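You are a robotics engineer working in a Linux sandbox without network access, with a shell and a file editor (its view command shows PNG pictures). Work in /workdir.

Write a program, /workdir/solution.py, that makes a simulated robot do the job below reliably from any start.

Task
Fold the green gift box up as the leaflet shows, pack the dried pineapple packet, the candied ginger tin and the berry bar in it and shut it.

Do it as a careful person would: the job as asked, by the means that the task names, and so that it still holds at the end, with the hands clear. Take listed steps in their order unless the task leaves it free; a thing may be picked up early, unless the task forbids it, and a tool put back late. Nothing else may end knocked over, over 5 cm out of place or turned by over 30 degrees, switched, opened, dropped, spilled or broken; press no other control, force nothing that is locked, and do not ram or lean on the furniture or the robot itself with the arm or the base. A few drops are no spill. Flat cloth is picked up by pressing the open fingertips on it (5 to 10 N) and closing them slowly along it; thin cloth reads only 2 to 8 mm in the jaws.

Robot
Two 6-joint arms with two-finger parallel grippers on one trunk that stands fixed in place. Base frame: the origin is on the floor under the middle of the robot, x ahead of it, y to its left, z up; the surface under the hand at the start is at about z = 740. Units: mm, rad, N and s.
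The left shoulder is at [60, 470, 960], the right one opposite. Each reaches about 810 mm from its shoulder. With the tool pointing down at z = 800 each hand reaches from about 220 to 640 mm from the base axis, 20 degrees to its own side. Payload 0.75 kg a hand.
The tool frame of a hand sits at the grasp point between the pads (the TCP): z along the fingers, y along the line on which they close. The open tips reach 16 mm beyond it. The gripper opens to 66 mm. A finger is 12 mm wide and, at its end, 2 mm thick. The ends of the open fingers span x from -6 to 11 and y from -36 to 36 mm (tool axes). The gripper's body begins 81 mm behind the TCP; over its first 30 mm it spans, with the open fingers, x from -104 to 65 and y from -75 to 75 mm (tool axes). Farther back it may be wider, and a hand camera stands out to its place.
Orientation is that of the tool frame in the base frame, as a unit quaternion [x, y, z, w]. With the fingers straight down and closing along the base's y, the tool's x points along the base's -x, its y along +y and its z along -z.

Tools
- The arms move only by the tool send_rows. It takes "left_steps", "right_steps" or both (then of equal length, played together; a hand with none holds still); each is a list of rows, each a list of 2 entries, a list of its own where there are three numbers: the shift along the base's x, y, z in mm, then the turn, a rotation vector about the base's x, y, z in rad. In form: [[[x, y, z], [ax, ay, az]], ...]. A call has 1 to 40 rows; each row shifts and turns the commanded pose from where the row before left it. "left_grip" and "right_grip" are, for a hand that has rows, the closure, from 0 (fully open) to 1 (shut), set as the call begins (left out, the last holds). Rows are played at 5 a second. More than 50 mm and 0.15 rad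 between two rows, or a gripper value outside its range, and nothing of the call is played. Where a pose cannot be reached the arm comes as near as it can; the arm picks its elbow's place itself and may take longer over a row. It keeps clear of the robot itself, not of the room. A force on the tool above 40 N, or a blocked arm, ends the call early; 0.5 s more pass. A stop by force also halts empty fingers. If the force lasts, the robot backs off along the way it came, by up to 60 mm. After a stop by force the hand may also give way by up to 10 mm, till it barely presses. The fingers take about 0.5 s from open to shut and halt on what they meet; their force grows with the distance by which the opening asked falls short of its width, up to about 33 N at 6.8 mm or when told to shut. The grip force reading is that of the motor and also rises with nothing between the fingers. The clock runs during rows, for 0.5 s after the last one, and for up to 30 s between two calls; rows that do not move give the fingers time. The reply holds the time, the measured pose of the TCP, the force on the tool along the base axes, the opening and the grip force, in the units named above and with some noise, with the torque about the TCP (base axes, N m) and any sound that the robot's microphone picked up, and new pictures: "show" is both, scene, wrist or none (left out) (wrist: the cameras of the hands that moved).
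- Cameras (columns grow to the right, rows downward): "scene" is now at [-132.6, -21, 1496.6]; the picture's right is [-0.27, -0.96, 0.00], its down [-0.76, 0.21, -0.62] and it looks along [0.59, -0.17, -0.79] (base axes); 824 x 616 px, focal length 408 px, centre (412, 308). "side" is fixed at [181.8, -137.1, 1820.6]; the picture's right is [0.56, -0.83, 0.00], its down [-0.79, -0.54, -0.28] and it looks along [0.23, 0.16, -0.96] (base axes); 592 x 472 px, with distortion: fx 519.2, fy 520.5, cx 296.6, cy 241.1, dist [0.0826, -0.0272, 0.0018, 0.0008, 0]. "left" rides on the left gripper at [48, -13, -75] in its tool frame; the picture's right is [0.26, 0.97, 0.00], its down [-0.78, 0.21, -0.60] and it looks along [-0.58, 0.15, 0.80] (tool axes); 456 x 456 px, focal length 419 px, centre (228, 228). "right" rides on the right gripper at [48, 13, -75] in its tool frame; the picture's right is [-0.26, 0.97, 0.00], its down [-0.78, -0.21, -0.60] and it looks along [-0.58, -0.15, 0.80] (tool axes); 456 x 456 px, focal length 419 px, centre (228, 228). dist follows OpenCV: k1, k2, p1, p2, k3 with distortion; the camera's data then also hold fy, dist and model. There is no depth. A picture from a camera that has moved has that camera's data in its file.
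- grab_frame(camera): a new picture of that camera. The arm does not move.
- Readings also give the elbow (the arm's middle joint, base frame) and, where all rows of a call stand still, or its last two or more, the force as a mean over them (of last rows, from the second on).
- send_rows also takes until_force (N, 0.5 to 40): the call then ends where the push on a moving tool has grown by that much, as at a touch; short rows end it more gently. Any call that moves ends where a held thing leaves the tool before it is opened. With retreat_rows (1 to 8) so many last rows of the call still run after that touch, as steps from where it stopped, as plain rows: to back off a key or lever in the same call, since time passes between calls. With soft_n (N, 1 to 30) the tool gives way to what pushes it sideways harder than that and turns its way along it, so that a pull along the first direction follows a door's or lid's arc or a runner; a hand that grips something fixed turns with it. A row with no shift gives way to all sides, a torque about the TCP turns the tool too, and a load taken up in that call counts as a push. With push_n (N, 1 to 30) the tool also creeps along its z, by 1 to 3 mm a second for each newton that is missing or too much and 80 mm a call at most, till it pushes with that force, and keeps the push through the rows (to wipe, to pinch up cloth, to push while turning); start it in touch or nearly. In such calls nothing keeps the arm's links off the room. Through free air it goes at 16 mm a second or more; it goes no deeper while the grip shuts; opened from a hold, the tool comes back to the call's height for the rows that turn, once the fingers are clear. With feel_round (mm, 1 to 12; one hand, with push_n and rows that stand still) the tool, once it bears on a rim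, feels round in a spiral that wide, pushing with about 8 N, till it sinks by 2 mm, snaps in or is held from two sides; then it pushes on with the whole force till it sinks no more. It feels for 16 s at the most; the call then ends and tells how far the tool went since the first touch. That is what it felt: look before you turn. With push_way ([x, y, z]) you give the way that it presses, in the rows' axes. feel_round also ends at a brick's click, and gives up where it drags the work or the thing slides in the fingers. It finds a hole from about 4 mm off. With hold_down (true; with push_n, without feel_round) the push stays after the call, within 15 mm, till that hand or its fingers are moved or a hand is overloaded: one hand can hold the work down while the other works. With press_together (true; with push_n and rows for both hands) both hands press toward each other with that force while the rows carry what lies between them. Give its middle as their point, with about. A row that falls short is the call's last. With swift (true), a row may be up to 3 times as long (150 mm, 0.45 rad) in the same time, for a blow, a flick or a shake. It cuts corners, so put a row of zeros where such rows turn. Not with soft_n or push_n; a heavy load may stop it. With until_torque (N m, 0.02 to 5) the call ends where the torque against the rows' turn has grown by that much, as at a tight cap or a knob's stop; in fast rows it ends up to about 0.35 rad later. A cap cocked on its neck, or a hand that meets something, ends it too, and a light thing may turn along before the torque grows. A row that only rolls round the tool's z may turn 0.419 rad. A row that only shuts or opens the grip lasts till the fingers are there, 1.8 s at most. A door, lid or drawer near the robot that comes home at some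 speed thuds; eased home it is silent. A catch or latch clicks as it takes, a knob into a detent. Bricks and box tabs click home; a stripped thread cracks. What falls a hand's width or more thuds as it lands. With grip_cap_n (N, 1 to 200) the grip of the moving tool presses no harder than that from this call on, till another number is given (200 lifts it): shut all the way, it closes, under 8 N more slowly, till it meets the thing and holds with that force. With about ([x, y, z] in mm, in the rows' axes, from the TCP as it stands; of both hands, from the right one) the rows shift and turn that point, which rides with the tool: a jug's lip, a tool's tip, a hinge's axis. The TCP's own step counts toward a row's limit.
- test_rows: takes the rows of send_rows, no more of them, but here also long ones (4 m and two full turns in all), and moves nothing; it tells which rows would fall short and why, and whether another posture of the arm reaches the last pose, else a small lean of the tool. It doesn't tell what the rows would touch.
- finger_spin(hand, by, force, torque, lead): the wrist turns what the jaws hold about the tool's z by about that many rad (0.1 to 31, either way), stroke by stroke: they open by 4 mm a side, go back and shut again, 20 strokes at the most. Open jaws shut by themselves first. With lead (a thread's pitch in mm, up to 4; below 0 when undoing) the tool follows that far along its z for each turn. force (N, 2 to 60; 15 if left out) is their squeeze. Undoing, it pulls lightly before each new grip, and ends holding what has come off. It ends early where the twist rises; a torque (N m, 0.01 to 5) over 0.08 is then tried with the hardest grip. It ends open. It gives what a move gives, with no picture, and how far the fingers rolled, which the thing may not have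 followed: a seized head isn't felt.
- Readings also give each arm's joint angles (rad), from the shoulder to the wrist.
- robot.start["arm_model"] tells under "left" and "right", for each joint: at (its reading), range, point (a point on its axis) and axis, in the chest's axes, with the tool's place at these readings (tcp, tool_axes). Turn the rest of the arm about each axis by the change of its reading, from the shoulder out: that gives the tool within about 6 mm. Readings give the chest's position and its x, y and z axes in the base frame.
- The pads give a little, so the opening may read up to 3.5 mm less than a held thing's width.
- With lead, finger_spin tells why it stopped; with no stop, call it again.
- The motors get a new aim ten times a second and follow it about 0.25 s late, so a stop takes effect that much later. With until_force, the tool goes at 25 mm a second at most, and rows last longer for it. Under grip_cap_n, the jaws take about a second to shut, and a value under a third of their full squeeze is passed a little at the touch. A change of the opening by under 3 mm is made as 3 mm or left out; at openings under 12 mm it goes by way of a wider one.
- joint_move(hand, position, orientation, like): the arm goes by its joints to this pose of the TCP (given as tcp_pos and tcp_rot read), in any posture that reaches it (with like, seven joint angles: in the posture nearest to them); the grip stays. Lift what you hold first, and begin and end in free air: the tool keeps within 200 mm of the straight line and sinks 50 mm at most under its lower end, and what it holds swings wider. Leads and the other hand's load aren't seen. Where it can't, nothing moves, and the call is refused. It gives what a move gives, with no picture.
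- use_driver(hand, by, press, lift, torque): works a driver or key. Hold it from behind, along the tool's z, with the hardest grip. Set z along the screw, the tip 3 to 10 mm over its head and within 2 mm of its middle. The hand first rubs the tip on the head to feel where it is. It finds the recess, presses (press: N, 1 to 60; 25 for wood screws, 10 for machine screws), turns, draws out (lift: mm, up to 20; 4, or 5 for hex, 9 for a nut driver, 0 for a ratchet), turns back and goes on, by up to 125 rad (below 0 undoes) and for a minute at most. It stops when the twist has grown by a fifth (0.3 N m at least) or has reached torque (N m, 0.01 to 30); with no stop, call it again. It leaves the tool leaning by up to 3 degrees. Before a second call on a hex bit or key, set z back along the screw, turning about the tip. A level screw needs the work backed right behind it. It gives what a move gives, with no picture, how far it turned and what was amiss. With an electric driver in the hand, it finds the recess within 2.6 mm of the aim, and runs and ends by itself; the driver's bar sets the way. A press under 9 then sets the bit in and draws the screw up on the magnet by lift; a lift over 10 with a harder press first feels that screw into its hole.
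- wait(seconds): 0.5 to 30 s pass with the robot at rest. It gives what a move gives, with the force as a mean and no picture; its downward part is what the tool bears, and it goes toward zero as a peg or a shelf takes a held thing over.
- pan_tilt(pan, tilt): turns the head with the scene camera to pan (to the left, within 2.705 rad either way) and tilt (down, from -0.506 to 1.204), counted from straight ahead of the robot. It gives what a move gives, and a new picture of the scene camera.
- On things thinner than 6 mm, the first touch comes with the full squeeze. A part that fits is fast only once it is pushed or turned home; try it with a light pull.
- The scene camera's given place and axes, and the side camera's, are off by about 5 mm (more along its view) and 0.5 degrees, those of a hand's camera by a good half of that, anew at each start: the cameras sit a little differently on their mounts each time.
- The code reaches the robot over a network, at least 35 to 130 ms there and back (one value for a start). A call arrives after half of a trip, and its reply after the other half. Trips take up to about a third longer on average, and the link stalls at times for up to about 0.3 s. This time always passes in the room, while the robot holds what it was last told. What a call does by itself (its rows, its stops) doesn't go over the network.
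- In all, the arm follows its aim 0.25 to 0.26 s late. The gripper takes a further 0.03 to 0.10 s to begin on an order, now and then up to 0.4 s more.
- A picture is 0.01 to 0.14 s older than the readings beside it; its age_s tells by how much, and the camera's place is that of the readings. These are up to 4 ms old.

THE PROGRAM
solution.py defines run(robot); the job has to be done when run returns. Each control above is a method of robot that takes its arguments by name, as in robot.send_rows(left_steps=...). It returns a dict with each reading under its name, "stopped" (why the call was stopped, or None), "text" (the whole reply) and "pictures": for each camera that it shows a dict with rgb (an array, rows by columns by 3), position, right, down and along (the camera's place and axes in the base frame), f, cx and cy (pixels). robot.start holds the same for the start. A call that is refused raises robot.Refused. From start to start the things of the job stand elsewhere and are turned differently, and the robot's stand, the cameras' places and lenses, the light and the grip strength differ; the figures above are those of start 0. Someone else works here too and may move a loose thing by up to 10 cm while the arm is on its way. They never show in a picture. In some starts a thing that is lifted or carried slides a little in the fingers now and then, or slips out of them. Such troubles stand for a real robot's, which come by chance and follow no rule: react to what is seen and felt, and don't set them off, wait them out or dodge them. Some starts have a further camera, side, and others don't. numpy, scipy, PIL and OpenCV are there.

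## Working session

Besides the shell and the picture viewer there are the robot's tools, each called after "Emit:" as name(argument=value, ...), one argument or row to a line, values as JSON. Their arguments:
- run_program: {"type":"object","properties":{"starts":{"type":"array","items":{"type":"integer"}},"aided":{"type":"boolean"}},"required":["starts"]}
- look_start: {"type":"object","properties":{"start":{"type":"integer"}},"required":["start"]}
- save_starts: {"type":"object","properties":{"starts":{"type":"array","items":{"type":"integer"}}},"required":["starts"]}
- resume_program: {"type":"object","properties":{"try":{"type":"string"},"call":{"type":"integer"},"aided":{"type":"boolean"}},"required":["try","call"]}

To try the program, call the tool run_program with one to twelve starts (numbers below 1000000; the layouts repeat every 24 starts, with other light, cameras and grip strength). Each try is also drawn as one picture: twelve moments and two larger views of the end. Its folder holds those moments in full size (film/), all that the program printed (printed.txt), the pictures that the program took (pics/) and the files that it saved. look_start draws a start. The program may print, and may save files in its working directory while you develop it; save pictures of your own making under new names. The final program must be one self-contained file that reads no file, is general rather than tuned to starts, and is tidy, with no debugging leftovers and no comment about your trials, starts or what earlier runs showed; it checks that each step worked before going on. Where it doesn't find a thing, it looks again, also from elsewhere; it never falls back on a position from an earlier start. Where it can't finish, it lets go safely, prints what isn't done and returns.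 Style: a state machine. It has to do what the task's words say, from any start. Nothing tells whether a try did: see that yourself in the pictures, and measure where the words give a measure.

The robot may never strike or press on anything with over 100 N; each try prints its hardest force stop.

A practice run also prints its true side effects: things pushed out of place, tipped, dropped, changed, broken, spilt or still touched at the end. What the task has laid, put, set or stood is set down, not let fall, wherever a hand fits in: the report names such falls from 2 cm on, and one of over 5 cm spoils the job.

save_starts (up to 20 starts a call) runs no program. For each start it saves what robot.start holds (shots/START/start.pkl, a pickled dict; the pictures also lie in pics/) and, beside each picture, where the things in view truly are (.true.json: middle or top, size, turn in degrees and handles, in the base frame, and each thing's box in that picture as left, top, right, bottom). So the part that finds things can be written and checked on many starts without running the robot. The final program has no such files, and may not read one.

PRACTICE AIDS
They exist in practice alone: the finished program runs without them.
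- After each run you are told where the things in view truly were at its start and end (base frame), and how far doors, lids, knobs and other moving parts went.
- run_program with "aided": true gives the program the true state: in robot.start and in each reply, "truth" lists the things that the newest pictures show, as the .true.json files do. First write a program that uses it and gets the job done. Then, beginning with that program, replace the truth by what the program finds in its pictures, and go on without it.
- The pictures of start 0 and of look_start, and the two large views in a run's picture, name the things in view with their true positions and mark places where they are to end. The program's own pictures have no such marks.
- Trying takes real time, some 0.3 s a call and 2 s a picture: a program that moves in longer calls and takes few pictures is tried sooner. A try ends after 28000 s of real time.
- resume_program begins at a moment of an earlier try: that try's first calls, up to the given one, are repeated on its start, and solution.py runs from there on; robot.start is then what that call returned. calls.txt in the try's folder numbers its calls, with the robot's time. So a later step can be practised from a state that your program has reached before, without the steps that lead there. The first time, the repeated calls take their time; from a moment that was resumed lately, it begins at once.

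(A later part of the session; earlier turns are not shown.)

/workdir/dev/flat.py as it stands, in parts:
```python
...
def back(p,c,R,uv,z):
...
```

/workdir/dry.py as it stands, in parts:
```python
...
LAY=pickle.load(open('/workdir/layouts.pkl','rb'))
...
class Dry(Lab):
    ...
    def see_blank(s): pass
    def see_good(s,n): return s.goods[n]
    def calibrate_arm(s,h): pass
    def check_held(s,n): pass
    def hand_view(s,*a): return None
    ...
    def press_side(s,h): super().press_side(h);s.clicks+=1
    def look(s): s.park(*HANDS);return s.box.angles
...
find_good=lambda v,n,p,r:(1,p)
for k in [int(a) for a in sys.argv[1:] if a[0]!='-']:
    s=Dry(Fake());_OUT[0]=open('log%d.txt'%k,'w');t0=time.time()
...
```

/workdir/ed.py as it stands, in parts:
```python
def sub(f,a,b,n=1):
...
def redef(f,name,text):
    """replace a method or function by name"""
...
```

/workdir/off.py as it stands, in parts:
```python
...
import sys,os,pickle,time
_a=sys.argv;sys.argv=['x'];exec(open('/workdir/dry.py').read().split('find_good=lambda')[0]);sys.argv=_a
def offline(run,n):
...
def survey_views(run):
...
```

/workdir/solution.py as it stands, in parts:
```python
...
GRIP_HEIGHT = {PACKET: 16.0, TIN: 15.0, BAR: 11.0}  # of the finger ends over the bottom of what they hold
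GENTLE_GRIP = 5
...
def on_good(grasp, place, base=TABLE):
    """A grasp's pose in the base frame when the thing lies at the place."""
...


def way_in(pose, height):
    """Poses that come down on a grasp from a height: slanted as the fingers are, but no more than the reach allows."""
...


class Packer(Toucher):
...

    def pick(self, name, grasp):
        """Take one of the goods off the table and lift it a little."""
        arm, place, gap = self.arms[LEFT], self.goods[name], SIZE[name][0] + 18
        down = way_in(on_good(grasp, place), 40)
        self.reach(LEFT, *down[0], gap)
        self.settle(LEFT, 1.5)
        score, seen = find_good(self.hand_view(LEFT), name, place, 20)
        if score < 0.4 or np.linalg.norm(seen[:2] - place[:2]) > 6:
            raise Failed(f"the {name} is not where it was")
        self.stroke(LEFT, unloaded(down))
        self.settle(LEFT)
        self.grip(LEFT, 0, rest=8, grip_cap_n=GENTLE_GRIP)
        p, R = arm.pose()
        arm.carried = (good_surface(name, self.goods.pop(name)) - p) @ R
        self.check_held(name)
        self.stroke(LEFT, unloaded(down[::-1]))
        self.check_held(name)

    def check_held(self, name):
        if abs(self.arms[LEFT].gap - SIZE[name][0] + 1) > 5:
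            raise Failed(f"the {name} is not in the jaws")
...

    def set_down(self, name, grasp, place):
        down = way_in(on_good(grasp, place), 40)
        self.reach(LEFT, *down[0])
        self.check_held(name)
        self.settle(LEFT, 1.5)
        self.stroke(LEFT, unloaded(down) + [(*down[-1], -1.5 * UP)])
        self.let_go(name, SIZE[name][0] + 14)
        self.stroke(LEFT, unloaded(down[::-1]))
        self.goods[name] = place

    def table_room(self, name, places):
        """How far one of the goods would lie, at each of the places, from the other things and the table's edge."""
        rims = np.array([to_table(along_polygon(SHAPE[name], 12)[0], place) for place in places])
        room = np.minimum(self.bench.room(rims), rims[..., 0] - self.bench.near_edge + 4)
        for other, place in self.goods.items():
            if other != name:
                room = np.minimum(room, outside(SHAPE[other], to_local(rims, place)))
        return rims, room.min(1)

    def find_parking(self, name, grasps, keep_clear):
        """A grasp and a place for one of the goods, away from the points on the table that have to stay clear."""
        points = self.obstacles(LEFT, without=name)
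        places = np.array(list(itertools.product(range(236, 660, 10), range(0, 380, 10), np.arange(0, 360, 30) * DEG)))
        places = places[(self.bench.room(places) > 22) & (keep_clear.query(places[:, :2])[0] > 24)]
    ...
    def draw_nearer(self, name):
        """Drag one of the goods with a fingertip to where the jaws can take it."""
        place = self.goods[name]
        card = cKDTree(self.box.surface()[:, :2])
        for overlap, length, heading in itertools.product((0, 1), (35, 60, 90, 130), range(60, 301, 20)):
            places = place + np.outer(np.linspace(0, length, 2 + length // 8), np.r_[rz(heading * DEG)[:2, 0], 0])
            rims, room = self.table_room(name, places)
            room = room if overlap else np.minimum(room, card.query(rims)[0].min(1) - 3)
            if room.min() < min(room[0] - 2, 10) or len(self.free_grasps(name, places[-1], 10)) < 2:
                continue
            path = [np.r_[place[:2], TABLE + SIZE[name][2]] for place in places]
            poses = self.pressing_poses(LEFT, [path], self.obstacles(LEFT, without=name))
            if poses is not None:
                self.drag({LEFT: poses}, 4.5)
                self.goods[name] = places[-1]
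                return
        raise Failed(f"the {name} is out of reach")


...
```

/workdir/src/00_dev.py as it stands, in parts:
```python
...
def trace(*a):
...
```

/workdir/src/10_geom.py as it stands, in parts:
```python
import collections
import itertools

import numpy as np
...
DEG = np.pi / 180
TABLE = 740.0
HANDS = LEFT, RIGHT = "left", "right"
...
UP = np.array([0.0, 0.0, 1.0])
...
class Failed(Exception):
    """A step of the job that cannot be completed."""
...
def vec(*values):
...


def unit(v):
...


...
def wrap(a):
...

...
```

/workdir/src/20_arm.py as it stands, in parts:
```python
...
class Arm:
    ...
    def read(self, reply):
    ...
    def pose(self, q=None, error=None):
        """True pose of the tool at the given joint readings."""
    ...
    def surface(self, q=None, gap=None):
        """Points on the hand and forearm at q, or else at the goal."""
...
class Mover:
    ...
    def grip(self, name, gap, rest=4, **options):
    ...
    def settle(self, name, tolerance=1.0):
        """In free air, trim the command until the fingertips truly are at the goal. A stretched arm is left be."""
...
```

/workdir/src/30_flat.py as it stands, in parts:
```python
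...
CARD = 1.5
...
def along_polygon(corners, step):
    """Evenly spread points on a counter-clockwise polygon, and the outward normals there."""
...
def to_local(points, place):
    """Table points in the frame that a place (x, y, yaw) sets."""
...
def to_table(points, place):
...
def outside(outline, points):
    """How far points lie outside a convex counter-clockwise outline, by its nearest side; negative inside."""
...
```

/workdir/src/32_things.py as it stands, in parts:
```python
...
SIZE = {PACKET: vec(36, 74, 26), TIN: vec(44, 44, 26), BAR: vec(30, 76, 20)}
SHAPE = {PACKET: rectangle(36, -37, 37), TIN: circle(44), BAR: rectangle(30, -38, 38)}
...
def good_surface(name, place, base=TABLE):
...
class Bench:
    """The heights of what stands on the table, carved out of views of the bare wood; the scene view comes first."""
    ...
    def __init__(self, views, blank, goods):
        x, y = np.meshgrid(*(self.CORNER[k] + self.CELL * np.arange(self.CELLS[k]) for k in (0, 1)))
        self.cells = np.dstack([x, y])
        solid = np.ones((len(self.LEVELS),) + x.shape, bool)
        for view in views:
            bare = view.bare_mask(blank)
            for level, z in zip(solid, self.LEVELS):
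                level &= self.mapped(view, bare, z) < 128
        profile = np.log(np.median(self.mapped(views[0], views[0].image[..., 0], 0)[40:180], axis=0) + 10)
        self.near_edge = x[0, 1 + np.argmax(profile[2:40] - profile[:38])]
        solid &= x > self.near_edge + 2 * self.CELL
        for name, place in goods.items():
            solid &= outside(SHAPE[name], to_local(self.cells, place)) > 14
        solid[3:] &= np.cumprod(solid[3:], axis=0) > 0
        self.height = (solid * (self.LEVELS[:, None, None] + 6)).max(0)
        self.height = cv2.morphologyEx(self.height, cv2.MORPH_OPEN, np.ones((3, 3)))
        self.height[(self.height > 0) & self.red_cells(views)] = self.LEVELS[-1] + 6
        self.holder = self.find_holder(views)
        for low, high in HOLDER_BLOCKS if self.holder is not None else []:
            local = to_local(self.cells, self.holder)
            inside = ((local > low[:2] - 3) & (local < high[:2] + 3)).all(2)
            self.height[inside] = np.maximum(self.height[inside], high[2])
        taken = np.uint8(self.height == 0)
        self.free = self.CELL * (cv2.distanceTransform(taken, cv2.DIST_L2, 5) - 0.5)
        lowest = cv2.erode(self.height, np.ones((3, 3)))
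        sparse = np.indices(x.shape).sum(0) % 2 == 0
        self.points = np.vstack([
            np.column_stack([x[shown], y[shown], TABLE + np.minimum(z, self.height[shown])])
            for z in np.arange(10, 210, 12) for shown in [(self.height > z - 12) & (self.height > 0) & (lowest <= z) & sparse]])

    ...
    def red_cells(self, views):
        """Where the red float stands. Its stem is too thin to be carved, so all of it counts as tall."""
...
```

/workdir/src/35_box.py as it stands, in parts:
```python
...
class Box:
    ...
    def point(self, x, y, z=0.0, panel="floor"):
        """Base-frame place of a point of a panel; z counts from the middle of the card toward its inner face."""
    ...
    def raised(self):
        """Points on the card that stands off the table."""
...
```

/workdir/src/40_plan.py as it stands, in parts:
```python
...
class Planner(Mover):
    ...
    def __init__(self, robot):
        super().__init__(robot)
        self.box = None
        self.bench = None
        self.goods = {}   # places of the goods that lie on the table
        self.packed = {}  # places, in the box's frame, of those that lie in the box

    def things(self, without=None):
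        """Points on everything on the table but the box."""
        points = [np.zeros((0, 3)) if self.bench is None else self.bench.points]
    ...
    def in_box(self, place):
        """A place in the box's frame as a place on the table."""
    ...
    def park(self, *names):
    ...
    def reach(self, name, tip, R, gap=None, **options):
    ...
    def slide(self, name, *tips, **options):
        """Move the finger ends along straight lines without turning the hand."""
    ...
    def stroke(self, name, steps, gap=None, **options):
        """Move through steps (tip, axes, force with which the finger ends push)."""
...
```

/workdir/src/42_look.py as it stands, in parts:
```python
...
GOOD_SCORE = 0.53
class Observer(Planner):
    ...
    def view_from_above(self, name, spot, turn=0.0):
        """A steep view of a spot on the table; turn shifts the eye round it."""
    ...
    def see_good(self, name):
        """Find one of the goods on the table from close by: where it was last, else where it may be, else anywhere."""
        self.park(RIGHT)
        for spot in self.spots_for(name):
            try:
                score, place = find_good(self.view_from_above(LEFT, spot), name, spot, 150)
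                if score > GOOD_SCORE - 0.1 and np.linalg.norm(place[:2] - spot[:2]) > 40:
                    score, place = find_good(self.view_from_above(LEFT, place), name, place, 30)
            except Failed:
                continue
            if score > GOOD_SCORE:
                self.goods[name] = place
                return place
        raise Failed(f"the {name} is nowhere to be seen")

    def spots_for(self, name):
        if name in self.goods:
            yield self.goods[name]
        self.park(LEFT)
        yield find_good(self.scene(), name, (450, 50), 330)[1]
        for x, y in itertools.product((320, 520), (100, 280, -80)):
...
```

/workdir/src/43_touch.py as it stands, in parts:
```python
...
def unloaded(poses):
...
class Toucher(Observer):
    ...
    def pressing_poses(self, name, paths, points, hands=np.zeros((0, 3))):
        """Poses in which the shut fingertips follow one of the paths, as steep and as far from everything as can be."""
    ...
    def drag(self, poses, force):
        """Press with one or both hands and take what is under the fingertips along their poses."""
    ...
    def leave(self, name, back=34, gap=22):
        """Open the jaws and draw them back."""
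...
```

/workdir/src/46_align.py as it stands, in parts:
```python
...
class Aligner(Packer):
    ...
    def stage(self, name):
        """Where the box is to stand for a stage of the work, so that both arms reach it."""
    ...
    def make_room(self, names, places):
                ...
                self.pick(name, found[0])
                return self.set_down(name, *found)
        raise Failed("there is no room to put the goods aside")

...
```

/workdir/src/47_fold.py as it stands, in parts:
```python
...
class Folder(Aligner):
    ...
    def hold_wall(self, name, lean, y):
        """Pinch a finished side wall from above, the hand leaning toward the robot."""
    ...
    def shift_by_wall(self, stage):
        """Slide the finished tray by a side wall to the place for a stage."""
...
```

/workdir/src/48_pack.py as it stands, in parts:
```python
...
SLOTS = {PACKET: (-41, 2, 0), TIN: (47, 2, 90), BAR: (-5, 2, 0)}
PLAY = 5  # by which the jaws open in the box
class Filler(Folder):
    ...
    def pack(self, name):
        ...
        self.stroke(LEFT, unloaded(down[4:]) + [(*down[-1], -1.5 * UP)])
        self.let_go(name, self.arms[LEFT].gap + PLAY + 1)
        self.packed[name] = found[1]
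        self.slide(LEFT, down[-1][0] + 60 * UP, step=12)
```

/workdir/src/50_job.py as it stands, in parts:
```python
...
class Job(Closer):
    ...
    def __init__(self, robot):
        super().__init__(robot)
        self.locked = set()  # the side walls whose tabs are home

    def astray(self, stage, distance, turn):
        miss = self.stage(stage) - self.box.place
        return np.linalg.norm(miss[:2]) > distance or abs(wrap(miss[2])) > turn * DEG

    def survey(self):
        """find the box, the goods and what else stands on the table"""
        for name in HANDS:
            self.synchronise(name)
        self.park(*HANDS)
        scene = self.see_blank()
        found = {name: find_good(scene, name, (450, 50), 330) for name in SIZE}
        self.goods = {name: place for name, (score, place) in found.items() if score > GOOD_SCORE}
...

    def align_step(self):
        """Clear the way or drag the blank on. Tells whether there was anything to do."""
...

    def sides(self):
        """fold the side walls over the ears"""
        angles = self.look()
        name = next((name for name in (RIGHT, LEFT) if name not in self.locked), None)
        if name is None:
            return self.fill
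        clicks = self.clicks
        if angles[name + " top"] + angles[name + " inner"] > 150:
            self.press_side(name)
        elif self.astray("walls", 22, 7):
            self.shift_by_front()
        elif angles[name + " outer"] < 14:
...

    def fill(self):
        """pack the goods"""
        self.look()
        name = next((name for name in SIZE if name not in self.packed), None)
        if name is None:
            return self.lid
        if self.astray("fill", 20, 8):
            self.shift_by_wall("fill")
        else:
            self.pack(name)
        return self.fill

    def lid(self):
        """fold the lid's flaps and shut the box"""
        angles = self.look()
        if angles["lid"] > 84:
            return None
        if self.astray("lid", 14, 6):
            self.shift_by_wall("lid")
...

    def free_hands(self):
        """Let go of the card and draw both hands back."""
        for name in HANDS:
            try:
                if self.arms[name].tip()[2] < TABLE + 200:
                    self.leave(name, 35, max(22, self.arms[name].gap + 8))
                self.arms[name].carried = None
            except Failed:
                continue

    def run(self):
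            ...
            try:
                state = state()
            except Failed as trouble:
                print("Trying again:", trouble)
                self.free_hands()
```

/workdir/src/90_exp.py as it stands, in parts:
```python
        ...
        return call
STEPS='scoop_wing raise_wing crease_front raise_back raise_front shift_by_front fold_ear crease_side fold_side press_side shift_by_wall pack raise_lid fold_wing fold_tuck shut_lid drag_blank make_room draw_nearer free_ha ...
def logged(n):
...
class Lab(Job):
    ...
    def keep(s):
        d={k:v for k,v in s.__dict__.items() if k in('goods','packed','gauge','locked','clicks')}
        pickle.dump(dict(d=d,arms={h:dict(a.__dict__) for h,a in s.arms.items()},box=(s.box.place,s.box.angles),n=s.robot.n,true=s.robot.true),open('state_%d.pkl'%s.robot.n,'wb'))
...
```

View /workdir/v/a.png

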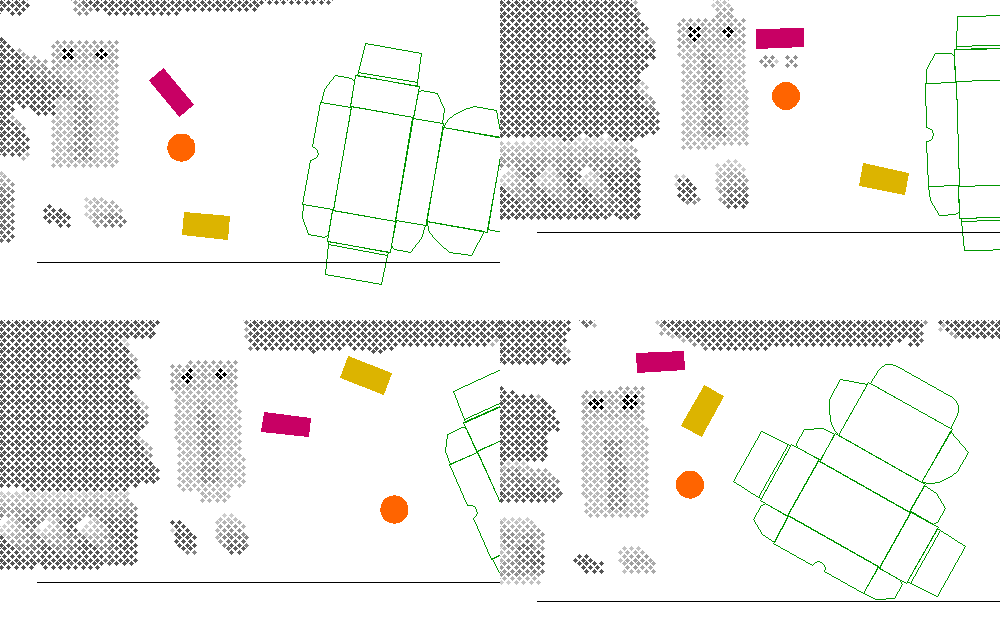

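```bash
cd /workdir; cat > /tmp/e.py <<'E'
exec(open('/workdir/ed.py').read())
sub('32','''        for name, place in goods.items():
            solid &= outside(SHAPE[name], to_local(self.cells, place)) > 14
''','''        from_goods = np.min([x + 999] + [outside(SHAPE[name], to_local(self.cells, place)) for name, place in goods.items()], axis=0)
        solid &= from_goods > 14
''')
sub('32','(self.height > 0) & self.red_cells(views)','(self.height > 0) & (from_goods > 36) & self.red_cells(views)')
sub('40','''        self.packed = {}  # places, in the box's frame, of those that lie in the box
''','''        self.packed = {}  # places, in the box's frame, of those that lie in the box
        self.unsure = set()  # the goods that have to be looked for again
        self.in_hand = None  # name, grasp and former place of the one that is being carried
''')
sub('42','''                self.goods[name] = place
                return place''','''                self.goods[name] = place
                self.unsure.discard(name)
                return place''')
redef('44','pick','''
    def pick(self, name, grasp):
        """Take one of the goods off the table and lift it a little."""
        arm, place, gap = self.arms[LEFT], self.goods[name], SIZE[name][0] + 18
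        down = way_in(on_good(grasp, place), 40)
        self.unsure.add(name)
        self.reach(LEFT, *down[0], gap)
        self.settle(LEFT, 1.5)
        score, seen = find_good(self.hand_view(LEFT), name, place, 20)
        if score < 0.4 or np.linalg.norm(seen[:2] - place[:2]) > 6:
            raise Failed(f"the {name} is not where it was")
        self.stroke(LEFT, unloaded(down))
        self.settle(LEFT, 1.5)
        self.grip(LEFT, 0, rest=8, grip_cap_n=GENTLE_GRIP)
        p, R = arm.pose()
        arm.carried, self.in_hand = (good_surface(name, place) - p) @ R, (name, grasp, self.goods.pop(name))
        self.check_held(name)
        self.stroke(LEFT, unloaded(down[::-1]))
        self.check_held(name)
''')
redef('44','let_go','''
    def let_go(self, place, gap):
        """Open the jaws on what they carry, which is then about at the place."""
        self.goods[self.in_hand[0]] = place
        self.arms[LEFT].carried = self.in_hand = None
        self.grip(LEFT, gap, grip_cap_n=200)
''')
redef('44','set_down','''
    def set_down(self, name, grasp, place):
        down = way_in(on_good(grasp, place), 40)
        self.check_held(name)
        self.reach(LEFT, *down[0])
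        self.check_held(name)
        self.settle(LEFT, 1.5)
        self.stroke(LEFT, unloaded(down) + [(*down[-1], -1.5 * UP)])
        self.let_go(place, SIZE[name][0] + 14)
        self.stroke(LEFT, unloaded(down[::-1]))

    def put_back(self):
        """Return what is being carried to where it lay, or else lower it on the spot. If it is gone, note where."""
        name, grasp, place = self.in_hand
        with contextlib.suppress(Failed):
            self.set_down(name, grasp, place)
        if self.in_hand:
            tip = self.arms[LEFT].tip()
            with contextlib.suppress(Failed):
                self.check_held(name)
                self.slide(LEFT, np.r_[tip[:2], TABLE + GRIP_HEIGHT[name]], until_force=6)
            self.let_go(np.r_[tip[:2], place[2]], SIZE[name][0] + 8)
''')
sub('10','import collections\n','import collections\nimport contextlib\n')
sub('44','''                self.drag({LEFT: poses}, 4.5)
''','''                self.unsure.add(name)
                self.drag({LEFT: poses}, 4.5)
''')
sub('48','''        self.let_go(name, self.arms[LEFT].gap + PLAY + 1)
        self.packed[name] = found[1]
''','''        self.let_go(self.in_box(found[1]), self.arms[LEFT].gap + PLAY + 1)
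''')
open('/workdir/src/48_pack.py','a').write('''
    def see_packed(self):
        """Look into the box from above and note which of the goods lie in it, and where."""
        self.park(RIGHT)
        view = self.view_from_above(LEFT, self.box.place)
        for name in SIZE:
            if name in self.packed or name in self.unsure:
                score, place = find_good(view, name, self.box.place, 75, TABLE + CARD)
                local = np.r_[to_local(place[:2], self.box.place), place[2] - self.box.place[2]]
                trace("  packed", name, score, local[:2], round(local[2] / DEG))
                if score > GOOD_SCORE - 0.1 and (abs(to_table(SHAPE[name], local)) < (84, 55)).all():
                    self.packed[name] = local
                    self.goods.pop(name, None)
                    self.unsure.discard(name)
                elif self.packed.pop(name, None) is not None:
                    self.unsure.add(name)

    def misplaced(self):
        """A packed one of the goods that lies where the lid's flaps have to go, or in the slot of another."""
        for name, place in self.packed.items():
            rim = to_table(along_polygon(SHAPE[name], 6)[0], place)
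            if abs(rim[:, 0]).max() > 74.5 or rim[:, 1].min() < -46 or any(
                    outside(SHAPE[other], rim - SLOTS[other][:2]).min() < 1 for other in SIZE if other not in self.packed):
                return name
        return None

    def nudge(self, name):
        """Move one of the goods to its slot with a fingertip on its top, while the other hand holds the box."""
        start, end = self.packed[name][:2], vec(*SLOTS[name][:2])
        behind = unit(end - start) * 0.25 * SIZE[name][2]
        path = [self.box.point(*(start + (end - start) * t - behind), CARD / 2 + SIZE[name][2]) for t in np.linspace(0, 1, 6)]
        self.hold_wall(RIGHT, 45, -20)
        poses = self.pressing_poses(LEFT, [path], self.box.raised(), self.arms[RIGHT].surface())
        if poses is None:
            raise Failed(f"no finger gets at the {name} in the box")
        self.unsure.add(name)
        self.drag({LEFT: poses}, 4.5)
        self.leave(RIGHT, 45)
''')
redef('50','fill','''
    def fill(self):
        """pack the goods"""
        self.look()
        if self.unsure:
            self.see_packed()
        self.find_unsure()
        missing = [name for name in SIZE if name not in self.packed]
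        if not missing and not self.misplaced():
            return self.lid
        if self.astray("fill", 20, 8):
            self.shift_by_wall("fill")
        elif self.misplaced():
            self.nudge(self.misplaced())
        else:
            self.pack(missing[0])
        return self.fill
''')
sub('42','''    def spots_for(self, name):''','''    def find_unsure(self):
        for name in sorted(self.unsure):
            self.see_good(name)

    def spots_for(self, name):''')
sub('50','''        self.park(*HANDS)
        self.see_blank()
        if self.align_step():''','''        self.find_unsure()
        self.park(*HANDS)
        self.see_blank()
        if self.align_step():''')
redef('50','free_hands','''
    def free_hands(self):
        """Set down what is being carried, let go of the card and draw both hands back."""
        if self.in_hand:
            self.put_back()
        for name in HANDS:
            with contextlib.suppress(Failed):
                if self.arms[name].tip()[2] < TABLE + 200:
                    self.leave(name, 35, max(22, self.arms[name].gap + 8))
''')
redef('50','astray','''
    def astray(self, stage, distance, turn):
        """Whether the box is off its place for a stage. After a failed step, less is allowed."""
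        miss, share = self.stage(stage) - self.box.place, 0.4 if self.failed else 1
        return np.linalg.norm(miss[:2]) > distance * share or abs(wrap(miss[2])) > turn * share * DEG
''')
sub('50','''        self.locked = set()  # the side walls whose tabs are home
''','''        self.locked = set()  # the side walls whose tabs are home
        self.failed = False  # whether the last step failed
''')
sub('50','''                state = state()
''','''                state, self.failed = state(), False
''')
sub('50','''                self.free_hands()
''','''                self.failed = True
                self.free_hands()
''')
sub('50','''            self.press_side(name)
''','''            self.press_side(name)
            self.locked.add(name)
''')
sub('50','''        name = next((name for name in (RIGHT, LEFT) if name not in self.locked), None)
''','''        self.locked &= {name for name in HANDS if self.stands(name)}
        name = next((name for name in (RIGHT, LEFT) if name not in self.locked), None)
''')
sub('50','''        if angles[name + " top"] + angles[name + " inner"] > 150:''','''        if self.stands(name):''')
sub('50','''    def sides(self):''','''    def stands(self, name):
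        """Whether a side wall stays rolled over by itself."""
        angles = self.box.angles
        return angles[name + " outer"] > 78 and angles[name + " top"] + angles[name + " inner"] > 150

    def sides(self):''')
sub('90',"'goods','packed','gauge','locked','clicks'","'goods','packed','gauge','locked','clicks','unsure'")
sub('90',"shift_by_wall pack ","shift_by_wall pack nudge ")
sub('/workdir/dry.py',"def see_good(s,n): return s.goods[n]","def see_good(s,n): s.unsure.discard(n);return s.goods[n]\n    def see_packed(s):\n        for n in list(s.unsure):\n            p=s.goods[n];l=np.r_[to_local(p[:2],s.box.place),p[2]-s.box.place[2]]\n            if abs(l[:2]).max()<70: s.packed[n]=l;s.goods.pop(n);s.unsure.discard(n)")
sub('/workdir/dry.py',"for k in [int(a) for a in sys.argv[1:] if a[0]!='-']:","for k in [int(a) if a.isdigit() and len(a)<3 else a for a in sys.argv[1:] if a[0]!='-']:\n    if isinstance(k,str): exec(open('/workdir/off.py').read().split('sys.argv=_a')[1]);o,V=survey_views(k);LAY=dict(enumerate(LAY)) if isinstance(LAY,list) else LAY;k=100+int(k.split('start')[1]);LAY[k]=(Bench(V,o.box.place,o.goods).__dict__,o.box.place,o.goods)")
E
python3 /tmp/e.py; (python3 dry.py 078_start22 078_start16 1 17 & python3 dry.py 078_start9 23 0 18 7; wait) 2>&1 | cut -c1-220
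```

```text
122 calls 0 t 2 make | FAILED there is no room to put the goods aside ['make_room'] NEAR 0
116 calls 9 t 4 make make draw | FAILED the pineapple packet is out of reach ['draw_nearer'] NEAR 0
1 calls 4 t 3 make | FAILED the left hand finds no free way to [572. 112. 796.] ['make_room', 'set_down', 'reach', 'travel'] NEAR 0
109 calls 365 t 20 drag drag | NEAR 0
17 calls 379 t 23 make make drag drag | NEAR 0
23 calls 370 t 25 make drag drag | NEAR 0
0 calls 388 t 25 make make drag drag drag | NEAR 2
18 calls 388 t 28 make make drag drag drag | NEAR 0
7 calls 356 t 19 drag | NEAR 5
```

```bash
cd /workdir && ls && wc -l src/*.py && ls runs | tail -20
```

```text
__pycache__
det.sh
dev
dry.py
dryall.sh
drymap.py
ed.py
last.sh
lay.py
layouts.pkl
lib.py
log.sh
mk.sh
mont.py
mp.py
off.py
old_exp
pics
runs
shots
solution.py
src
src_old
start0
t6.py
t7.py
t8.py
v
     7 src/00_dev.py
    74 src/10_geom.py
   321 src/20_arm.py
   271 src/30_flat.py
   147 src/32_things.py
   121 src/35_box.py
   126 src/40_plan.py
   115 src/42_look.py
   129 src/43_touch.py
   138 src/44_goods.py
   105 src/46_align.py
   270 src/47_fold.py
    84 src/48_pack.py
    91 src/49_lid.py
   178 src/50_job.py
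   111 src/90_exp.py
  2288 total
071_start1
071_start19
071_start22
071_start4
071_start7
073_start0
073_start12
073_start22
073_start7
074_start12
075_start12
076_start12
076_start2
076_start22
076_start9
077_start2
078_start16
078_start22
078_start5
078_start9
```

```bash
cd /workdir && cat src/00_dev.py src/10_geom.py src/20_arm.py
```

```text
import pickle, sys, time, json
import numpy as np
np.set_printoptions(precision=2,suppress=True,linewidth=200)
_OUT=[None]
def trace(*a):
    if _OUT[0] is None: print(*a)
    else: print(*[round(float(x),2) if isinstance(x,(float,np.floating)) else x for x in a],file=_OUT[0],flush=True)
import collections
import contextlib
import itertools

import numpy as np
import cv2
from scipy.ndimage import map_coordinates
from scipy.optimize import least_squares
from scipy.spatial import ConvexHull, cKDTree
from scipy.spatial.distance import cdist
from scipy.spatial.transform import Rotation

DEG = np.pi / 180
TABLE = 740.0
HANDS = LEFT, RIGHT = "left", "right"
OTHER = {LEFT: RIGHT, RIGHT: LEFT}
SIGN = {LEFT: -1, RIGHT: 1}  # of the box's x on that side
UP = np.array([0.0, 0.0, 1.0])
ZERO = np.zeros(3)
DOWN = np.diag([-1.0, 1.0, -1.0])


class Failed(Exception):
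    """A step of the job that cannot be completed."""


class Stopped(Failed):
    """A move that ended early."""


# ---------------------------------------------------------------- geometry

def vec(*values):
    return np.array(values, float)


def unit(v):
    v = np.asarray(v, float)
    return v / np.linalg.norm(v)


def rot(v):
    return cv2.Rodrigues(np.asarray(v, float))[0]


def rotvec(R):
    return Rotation.from_matrix(R).as_rotvec()


def rx(a):
    c, s = np.cos(a), np.sin(a)
    return np.array([[1, 0, 0], [0, c, -s], [0, s, c]])


def ry(a):
    c, s = np.cos(a), np.sin(a)
    return np.array([[c, 0, s], [0, 1, 0], [-s, 0, c]])


def rz(a):
    c, s = np.cos(a), np.sin(a)
    return np.array([[c, -s, 0], [s, c, 0], [0, 0, 1]])


def wrap(a):
    return (a + np.pi) % (2 * np.pi) - np.pi


def tool_frame(along, closing):
    """Tool axes with the fingers along one direction and the jaws closing near another."""
    z = unit(along)
    y = unit(np.asarray(closing, float) - z * np.dot(closing, z))
    return np.column_stack([np.cross(y, z), y, z])


# ---------------------------------------------------------------- the arms

SHOULDER = {"left": vec(60, 470, 960), "right": vec(60, -470, 960)}
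JOINT_LOW = vec(-3.05, -1.81, 0.035, -3.05, -1.83, -3.05)
JOINT_HIGH = vec(3.05, 1.221, 3.10, 3.05, 2.199, 3.05)
UPPER_ARM, FOREARM, HAND_LENGTH = vec(59.55, 0, 300), 300.0, 199.7
JOINT_STIFFNESS = vec(65, 300, 200, 17, 100, 10) * 1000  # N mm / rad
TIP = vec(2.8, 0, 16.2)  # middle of the finger ends in the tool frame
OPEN = 66.0


def forward(hand, q, joints=False):
    """Nominal tool pose; with joints, also a point on each joint axis and the axes."""
    R0 = rz(q[0])
    R1 = R0 @ ry(q[1])
    R2 = R1 @ ry(q[2])
    R3 = R2 @ rz(q[3])
    R = R3 @ ry(q[4]) @ rz(q[5])
    shoulder = SHOULDER[hand]
    elbow = shoulder + R1 @ UPPER_ARM
    wrist = elbow + FOREARM * R2[:, 2]
    p = wrist + HAND_LENGTH * R[:, 2]
    if not joints:
        return p, R
    return (p, R, np.array([shoulder, shoulder, elbow, elbow, wrist, wrist]),
            np.array([[0, 0, 1], R0[:, 1], R0[:, 1], R2[:, 2], R3[:, 1], R[:, 2]]))


def inverse(hand, p, R):
    """Nominal joint angles with the elbow up, or None beyond the arm's reach."""
    w = p - HAND_LENGTH * R[:, 2] - SHOULDER[hand]
    upper, crank = np.linalg.norm(UPPER_ARM), np.arctan2(UPPER_ARM[0], UPPER_ARM[2])
    c = (w @ w - upper ** 2 - FOREARM ** 2) / (2 * upper * FOREARM)
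    if abs(c) > 1:
        return None
    bend = np.arccos(c)
    q0 = np.arctan2(w[1], w[0])
    q1 = np.arctan2(np.hypot(w[0], w[1]), w[2]) - np.arctan2(FOREARM * np.sin(bend), upper + FOREARM * c) - crank
    M = (rz(q0) @ ry(q1 + bend + crank)).T @ R
    return vec(q0, q1, bend + crank, np.arctan2(M[1, 2], M[0, 2]),
               np.arccos(np.clip(M[2, 2], -1, 1)), np.arctan2(M[2, 1], -M[2, 0]))


def jacobian(hand, q):
    p, _, points, axes = forward(hand, q, True)
    return np.cross(axes, p - points).T


def finger_corners(gap, side):
    """Corners of one wedge-shaped finger in the tool frame."""
    corners = [(x, y, 16.3) for x in (-2.2, 7.9) for y in (0.1, 1.75)]
    corners += [(x, y, -40) for x in (-20.7, 19.1) for y in (5.2, 26.8)]
    return (np.array(corners) + (0, gap / 2, 0)) * (1, side, 1)


def block_surface(low, high, step=10.0):
    """Points all over the faces of a block."""
    axes = [np.linspace(a, b, 2 + int((b - a) / step)) for a, b in zip(low, high)]
    grid = np.stack(np.meshgrid(*axes), -1).reshape(-1, 3)
    return grid[((grid == low) | (grid == high)).any(1)]


# The hand as blocks in the tool frame: rail, motor, long bracket, camera. A finger is a wedge.
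HAND_BLOCKS = np.array([[(-35, -75, -111), (25, 75, -81)], [(-28, -32, -215), (28, 32, -111)],
                        [(-104, -23, -128), (-35, 23, -81)], [(25, -30, -111), (65, 30, -78)]], float)
HAND_SURFACE = np.vstack([block_surface(*block) for block in HAND_BLOCKS])
FINGER_SURFACE = np.vstack([finger_corners(0, 1)[:4] * (1 - t) + finger_corners(0, 1)[4:] * t
                            for t in np.linspace(0, 1.7, 18)])
FINGER_FACES = np.unique(ConvexHull(FINGER_SURFACE).equations.round(3), axis=0)
FOREARM_RADIUS = 33.0


def at_tip(tip, R):
    """The tool pose that has the finger ends at this point."""
    return tip - R @ TIP, R


def tip_drop(R, gap):
    """How far the lowest corner of the fingers lies under the middle of their ends."""
    corners = np.vstack([finger_corners(gap, side)[:4] for side in (1, -1)]) - TIP
    return -(corners @ R[2]).min()


def picture_pose(picture):
    axes = np.column_stack([picture["right"], picture["down"], picture["along"]])
    return np.array(picture["position"], float), Rotation.from_matrix(axes).as_matrix()


class Arm:
    """One arm: its calibration, its latest reading and the slack of its joints."""

    # joint zeros (rad), base shift (mm), base tilt (rad), camera shift (mm), camera turn (rad)
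    ERROR_SIZE = np.r_[vec(2, 1, 1, 4, 1.5, 2) * DEG, 9, 9, 1.5, 0.4 * DEG, 0.4 * DEG, 3, 3, 3, [0.8 * DEG] * 3]

    def __init__(self, name, start):
        self.name = name
        self.side = 1 if name == "left" else -1
        self.error = np.zeros(17)
        self.read(start)
        p, R = forward(name, self.q)
        c, C = picture_pose(start["pictures"][name])
        self.camera_at, self.camera_axes = R.T @ (c - p), R.T @ C
        self.command = self.q.copy()   # joint angles of the commanded pose
        self.goal = self.q.copy()      # where that command is meant to bring the joints
        self.load = np.zeros(3)        # the force with which the fingertips are meant to push there
        self.strained = self.q.copy()  # the goal plus the give of the joints under that force
        self.way = np.ones(6)          # the way each joint last turned
        self.trim = np.zeros(6)
        self.carried = None            # points on what the jaws hold, in the tool frame

    def read(self, reply):
        p = np.array(reply[self.name + "_tcp_pos"], float)
        q = inverse(self.name, p, Rotation.from_quat(reply[self.name + "_tcp_rot"]).as_matrix())
        if q is None:
            flip = np.where([1, 0, 0, 1, 0, 1], -self.side, 1)
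            q = np.array(reply[self.name + "_joint angles"])[[0, 1, 3, 4, 5, 6]] * flip
        self.q = q
        self.gap = reply[self.name + "_finger_gap"]
        self.force = np.array(reply[self.name + "_ft_force"], float)

    def pose(self, q=None, error=None):
        """True pose of the tool at the given joint readings."""
        e = self.error if error is None else error
        p, R = forward(self.name, (self.q if q is None else q) + e[:6])
        tilt = rot((e[9], e[10], 0))
        return SHOULDER[self.name] + tilt @ (p - SHOULDER[self.name]) + e[6:9], tilt @ R

    def tip(self, q=None):
        p, R = self.pose(q)
        return p + R @ TIP

    def camera_in_tool(self, error=None):
        e = self.error if error is None else error
        return self.camera_at + e[11:14], self.camera_axes @ rot(e[14:17])

    def camera(self, picture, error=None):
        """True pose of the hand camera when it took the picture."""
        c, C = picture_pose(picture)
        R = C @ self.camera_axes.T
        q = inverse(self.name, c - R @ self.camera_at, R)
        p, R = self.pose(q, error)
        at, axes = self.camera_in_tool(error)
        return p + R @ at, R @ axes

    def solve(self, p, R, margin=0.045):
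        """Joint readings at which the tool truly has this pose, or None."""
        e = self.error
        tilt = rot((e[9], e[10], 0))
        q = inverse(self.name, SHOULDER[self.name] + tilt.T @ (p - e[6:9] - SHOULDER[self.name]), tilt.T @ R)
        if q is None:
            return None
        q = q - e[:6]
        upper = JOINT_HIGH - margin * vec(1, 0.2, 1, 1, 1, 1)
        if np.any(q < JOINT_LOW + margin) or np.any(q > upper) or q[2] < 0.5 or q[4] < 0.2:
            return None
        return q

    def forearm(self, q):
        _, _, points, _ = forward(self.name, q, True)
        return points[2] + self.error[6:9], points[4] + self.error[6:9]

    def surface(self, q=None, gap=None):
        """Points on the hand and forearm at q, or else at the goal."""
        q = self.goal if q is None else q
        p, R = self.pose(q)
        finger = FINGER_SURFACE + (0, (self.gap if gap is None else gap) / 2, 0)
        elbow, wrist = self.forearm(q)
        across = tool_frame(wrist - elbow, (0.1, 0.1, 1))
        ring = FOREARM_RADIUS * np.array([across @ rz(a)[:, 0] for a in np.arange(12) * np.pi / 6])
        return np.vstack([np.vstack([HAND_SURFACE, finger, finger * (1, -1, 1)]) @ R.T + p]
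                         + [elbow + (wrist - elbow) * t + ring for t in np.linspace(0, 1.1, 18)])

    def clearance(self, q, gap, points):
        """How far the hand with the forearm, and how far the fingers, stay from the points; exact up to 60 mm."""
        p, R = self.pose(q)
        local = (points - p) @ R
        local = np.vstack([local[(abs(local - (-20, 0, -100)) < (145, 135, 175)).all(1)], (0, 0, 77)])
        body = np.maximum(np.maximum(HAND_BLOCKS[:, None, 0] - local, local - HAND_BLOCKS[:, None, 1]), 0)
        elbow, wrist = self.forearm(q)
        high = np.vstack([points[points[:, 2] > min(elbow[2], wrist[2]) - FOREARM_RADIUS - 60], (0, 0, 0)])
        along = np.clip((high - elbow) @ (wrist - elbow) / FOREARM ** 2, 0, 1)
        forearm = np.linalg.norm(high - elbow - np.outer(along, wrist - elbow), axis=1).min() - FOREARM_RADIUS
        local[:, 1] = abs(local[:, 1]) - gap / 2
        return (min(np.sqrt((body ** 2).sum(2).min()), forearm),
                (local @ FINGER_FACES[:, :3].T + FINGER_FACES[:, 3]).max(1).min())

    def headroom(self, q):
        """How far the hand's body stays from the table and from the robot's own platform."""
        p, R = self.pose(q)
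        body = HAND_SURFACE @ R.T + p
        nominal = np.vstack([body, p + R @ TIP]) - self.error[6:9]
        beside = np.maximum(nominal[:, 0] - 165, nominal[:, 2] - 842) - 22 * np.r_[HAND_SURFACE[:, 0] < -60, 0]
        return min(body[:, 2].min() - TABLE, beside.min())

    def pushing(self, q, force):
        """Joint goal with which the fingertips, held at q, push with this force."""
        _, R, points, axes = forward(self.name, q, True)
        return q + np.cross(axes, points[4] + R @ (TIP + (0, 0, HAND_LENGTH)) - points) @ force / JOINT_STIFFNESS

    def slack(self, q):
        """Middle and half width of the band of commands that leave the joints at q."""
        _, R, points, axes = forward(self.name, q, True)
        masses = ((0.8, 0.3 * points[1] + 0.7 * points[2]), (0.73, 0.4 * points[2] + 0.6 * points[4]),
                  (0.77, points[4] + 108 * R[:, 2] - 17 * R[:, 0]))
        shoulder, elbow = (abs(sum(m * np.cross(at - points[j], (0, 0, -0.00981)) @ axes[j]
                                   for m, at in masses[j - 1:])) for j in (1, 2))
        return (vec(0, -0.145 * shoulder, -0.14 * elbow, 0, 0, 0) * DEG,
                vec(0.08, 0.103 * shoulder, 0.11 * elbow, 0.14, 0.16, 0.12) * DEG)

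    def aim(self, q, load=(0, 0, 0)):
        """The command that takes the joints from the last goal on to q, pushing with the load."""
        self.load = np.array(load, float)
        strained = self.pushing(q, self.load)
        moving = abs(strained - self.strained) > 0.02 * DEG
        self.way = np.where(moving, np.sign(strained - self.strained), self.way)
        self.goal, self.strained = q, np.where(moving, strained, self.strained)
        middle, half = self.slack(q)
        return strained + middle + self.trim + self.way * half

    def forget(self):
        """After a stop the command is the measured pose, as near as the last reading tells it."""
        self.command, self.goal, self.strained = self.q.copy(), self.q.copy(), self.q.copy()
        self.load = np.zeros(3)


class Mover:
    """Moves both arms along true poses and keeps their readings."""

    def __init__(self, robot):
        self.robot = robot
        self.arms = {name: Arm(name, robot.start) for name in HANDS}
        self.reply = robot.start
        self.clicks = 0

    def note(self, reply):
        self.reply = reply
        self.clicks += "click" in reply["text"]
        for arm in self.arms.values():
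            arm.read(reply)
        return reply

    def synchronise(self, name):
        """Give the arm an absolute command that keeps it where it is, so that rows start from a known one."""
        arm = self.arms[name]
        arm.forget()
        command = arm.aim(arm.q.copy())
        p, R = forward(name, command)
        try:
            self.note(self.robot.joint_move(hand=name, position=p.tolist(),
                                            orientation=Rotation.from_matrix(R).as_quat().tolist()))
            arm.command = command
        except self.robot.Refused:
            pass

    def line(self, name, poses, step=25.0, turn=0.1):
        """Joint goals along straight lines through the poses."""
        arm = self.arms[name]
        p0, R0 = arm.pose(arm.goal)
        goals = []
        for p, R in poses:
            w = rotvec(R @ R0.T)
            n = int(np.ceil(max(np.linalg.norm(p - p0) / step, np.linalg.norm(w) / turn, 1e-6)))
            goals += [arm.solve(p0 + (p - p0) * t, rot(w * t) @ R0) for t in np.arange(1, n + 1) / n]
            p0, R0 = p, R
        if any(q is None for q in goals) or abs(np.diff([arm.goal] + goals, axis=0)).max() > 1:
            raise Failed(f"the {name} arm cannot follow a way to {np.round(poses[-1][0])}")
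        return goals

    def play(self, goals, gaps=None, rest=1, loads=None, **options):
        """Run lists of joint goals, one per hand, side by side; loads lists the push at each goal."""
        count = max(len(g) for g in goals.values())
        commands = {}
        for name, own in goals.items():
            arm = self.arms[name]
            pushes = (loads or {}).get(name, [arm.load] * len(own))
            commands[name] = [arm.command] + [arm.aim(q, push) for q, push in zip(own, pushes)]
            commands[name] += [commands[name][-1]] * (count - len(own))
        self.send(commands, gaps, rest, **options)

    def send(self, commands, gaps=None, rest=1, pace=48.0, **options):
        """Turn lists of joint commands into rows no longer than pace, and send them."""
        rows = {name: [] for name in commands}
        poses = {name: [forward(name, q) for q in own] for name, own in commands.items()}
        for k in range(1, len(next(iter(poses.values())))):
            moves = {name: (own[k][0] - own[k - 1][0], rotvec(own[k][1] @ own[k - 1][1].T))
                     for name, own in poses.items()}
            n = 1 + int(max(max(np.linalg.norm(d) / pace, np.linalg.norm(w) / 0.145) for d, w in moves.values()))
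            for name, (d, w) in moves.items():
                rows[name] += [[(d / n).tolist(), (w / n).tolist()]] * n
        for name in rows:
            rows[name] += [[[0, 0, 0], [0, 0, 0]]] * rest
            self.arms[name].command = commands[name][-1]
        for first in range(0, len(next(iter(rows.values()))), 40):
            call = {name + "_steps": own[first:first + 40] for name, own in rows.items()}
            for name, gap in (gaps or {}).items():
                call[name + "_grip"] = float(np.clip(1 - gap / OPEN, 0, 1))
            reply = self.note(self.robot.send_rows(**call, **options))
            if reply["stopped"] or "out of reach" in reply["text"]:
                for name in HANDS:
                    self.synchronise(name)
                raise Stopped(f"a move fell short: {reply['stopped'] or 'out of reach'}")

    def go(self, name, *poses, gap=None, step=25.0, turn=0.1, **options):
        self.play({name: self.line(name, poses, step, turn)}, None if gap is None else {name: gap}, **options)

    def grip(self, name, gap, rest=4, **options):
        self.send({name: [self.arms[name].command]}, {name: gap}, rest, **options)

    def settle(self, name, tolerance=1.0):
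        """In free air, trim the command until the fingertips truly are at the goal. A stretched arm is left be."""
        arm = self.arms[name]
        for allowed in tolerance * vec(1, 1.3, 1.7) + np.interp(arm.goal[2], (0.6, 0.9), (2, 0)):
            if np.linalg.norm(arm.tip() - arm.tip(arm.goal)) < allowed:
                break
            miss = arm.goal - arm.q
            miss[abs(miss) * np.maximum(np.linalg.norm(jacobian(name, arm.q), axis=0), 60) < 0.3] = 0
            way = np.where(miss == 0, arm.way, np.sign(miss))
            arm.trim += miss * np.where(way == arm.way, 0.9, 0.5)
            arm.way = way
            self.send({name: [arm.command, arm.aim(arm.goal)]}, rest=2)
```

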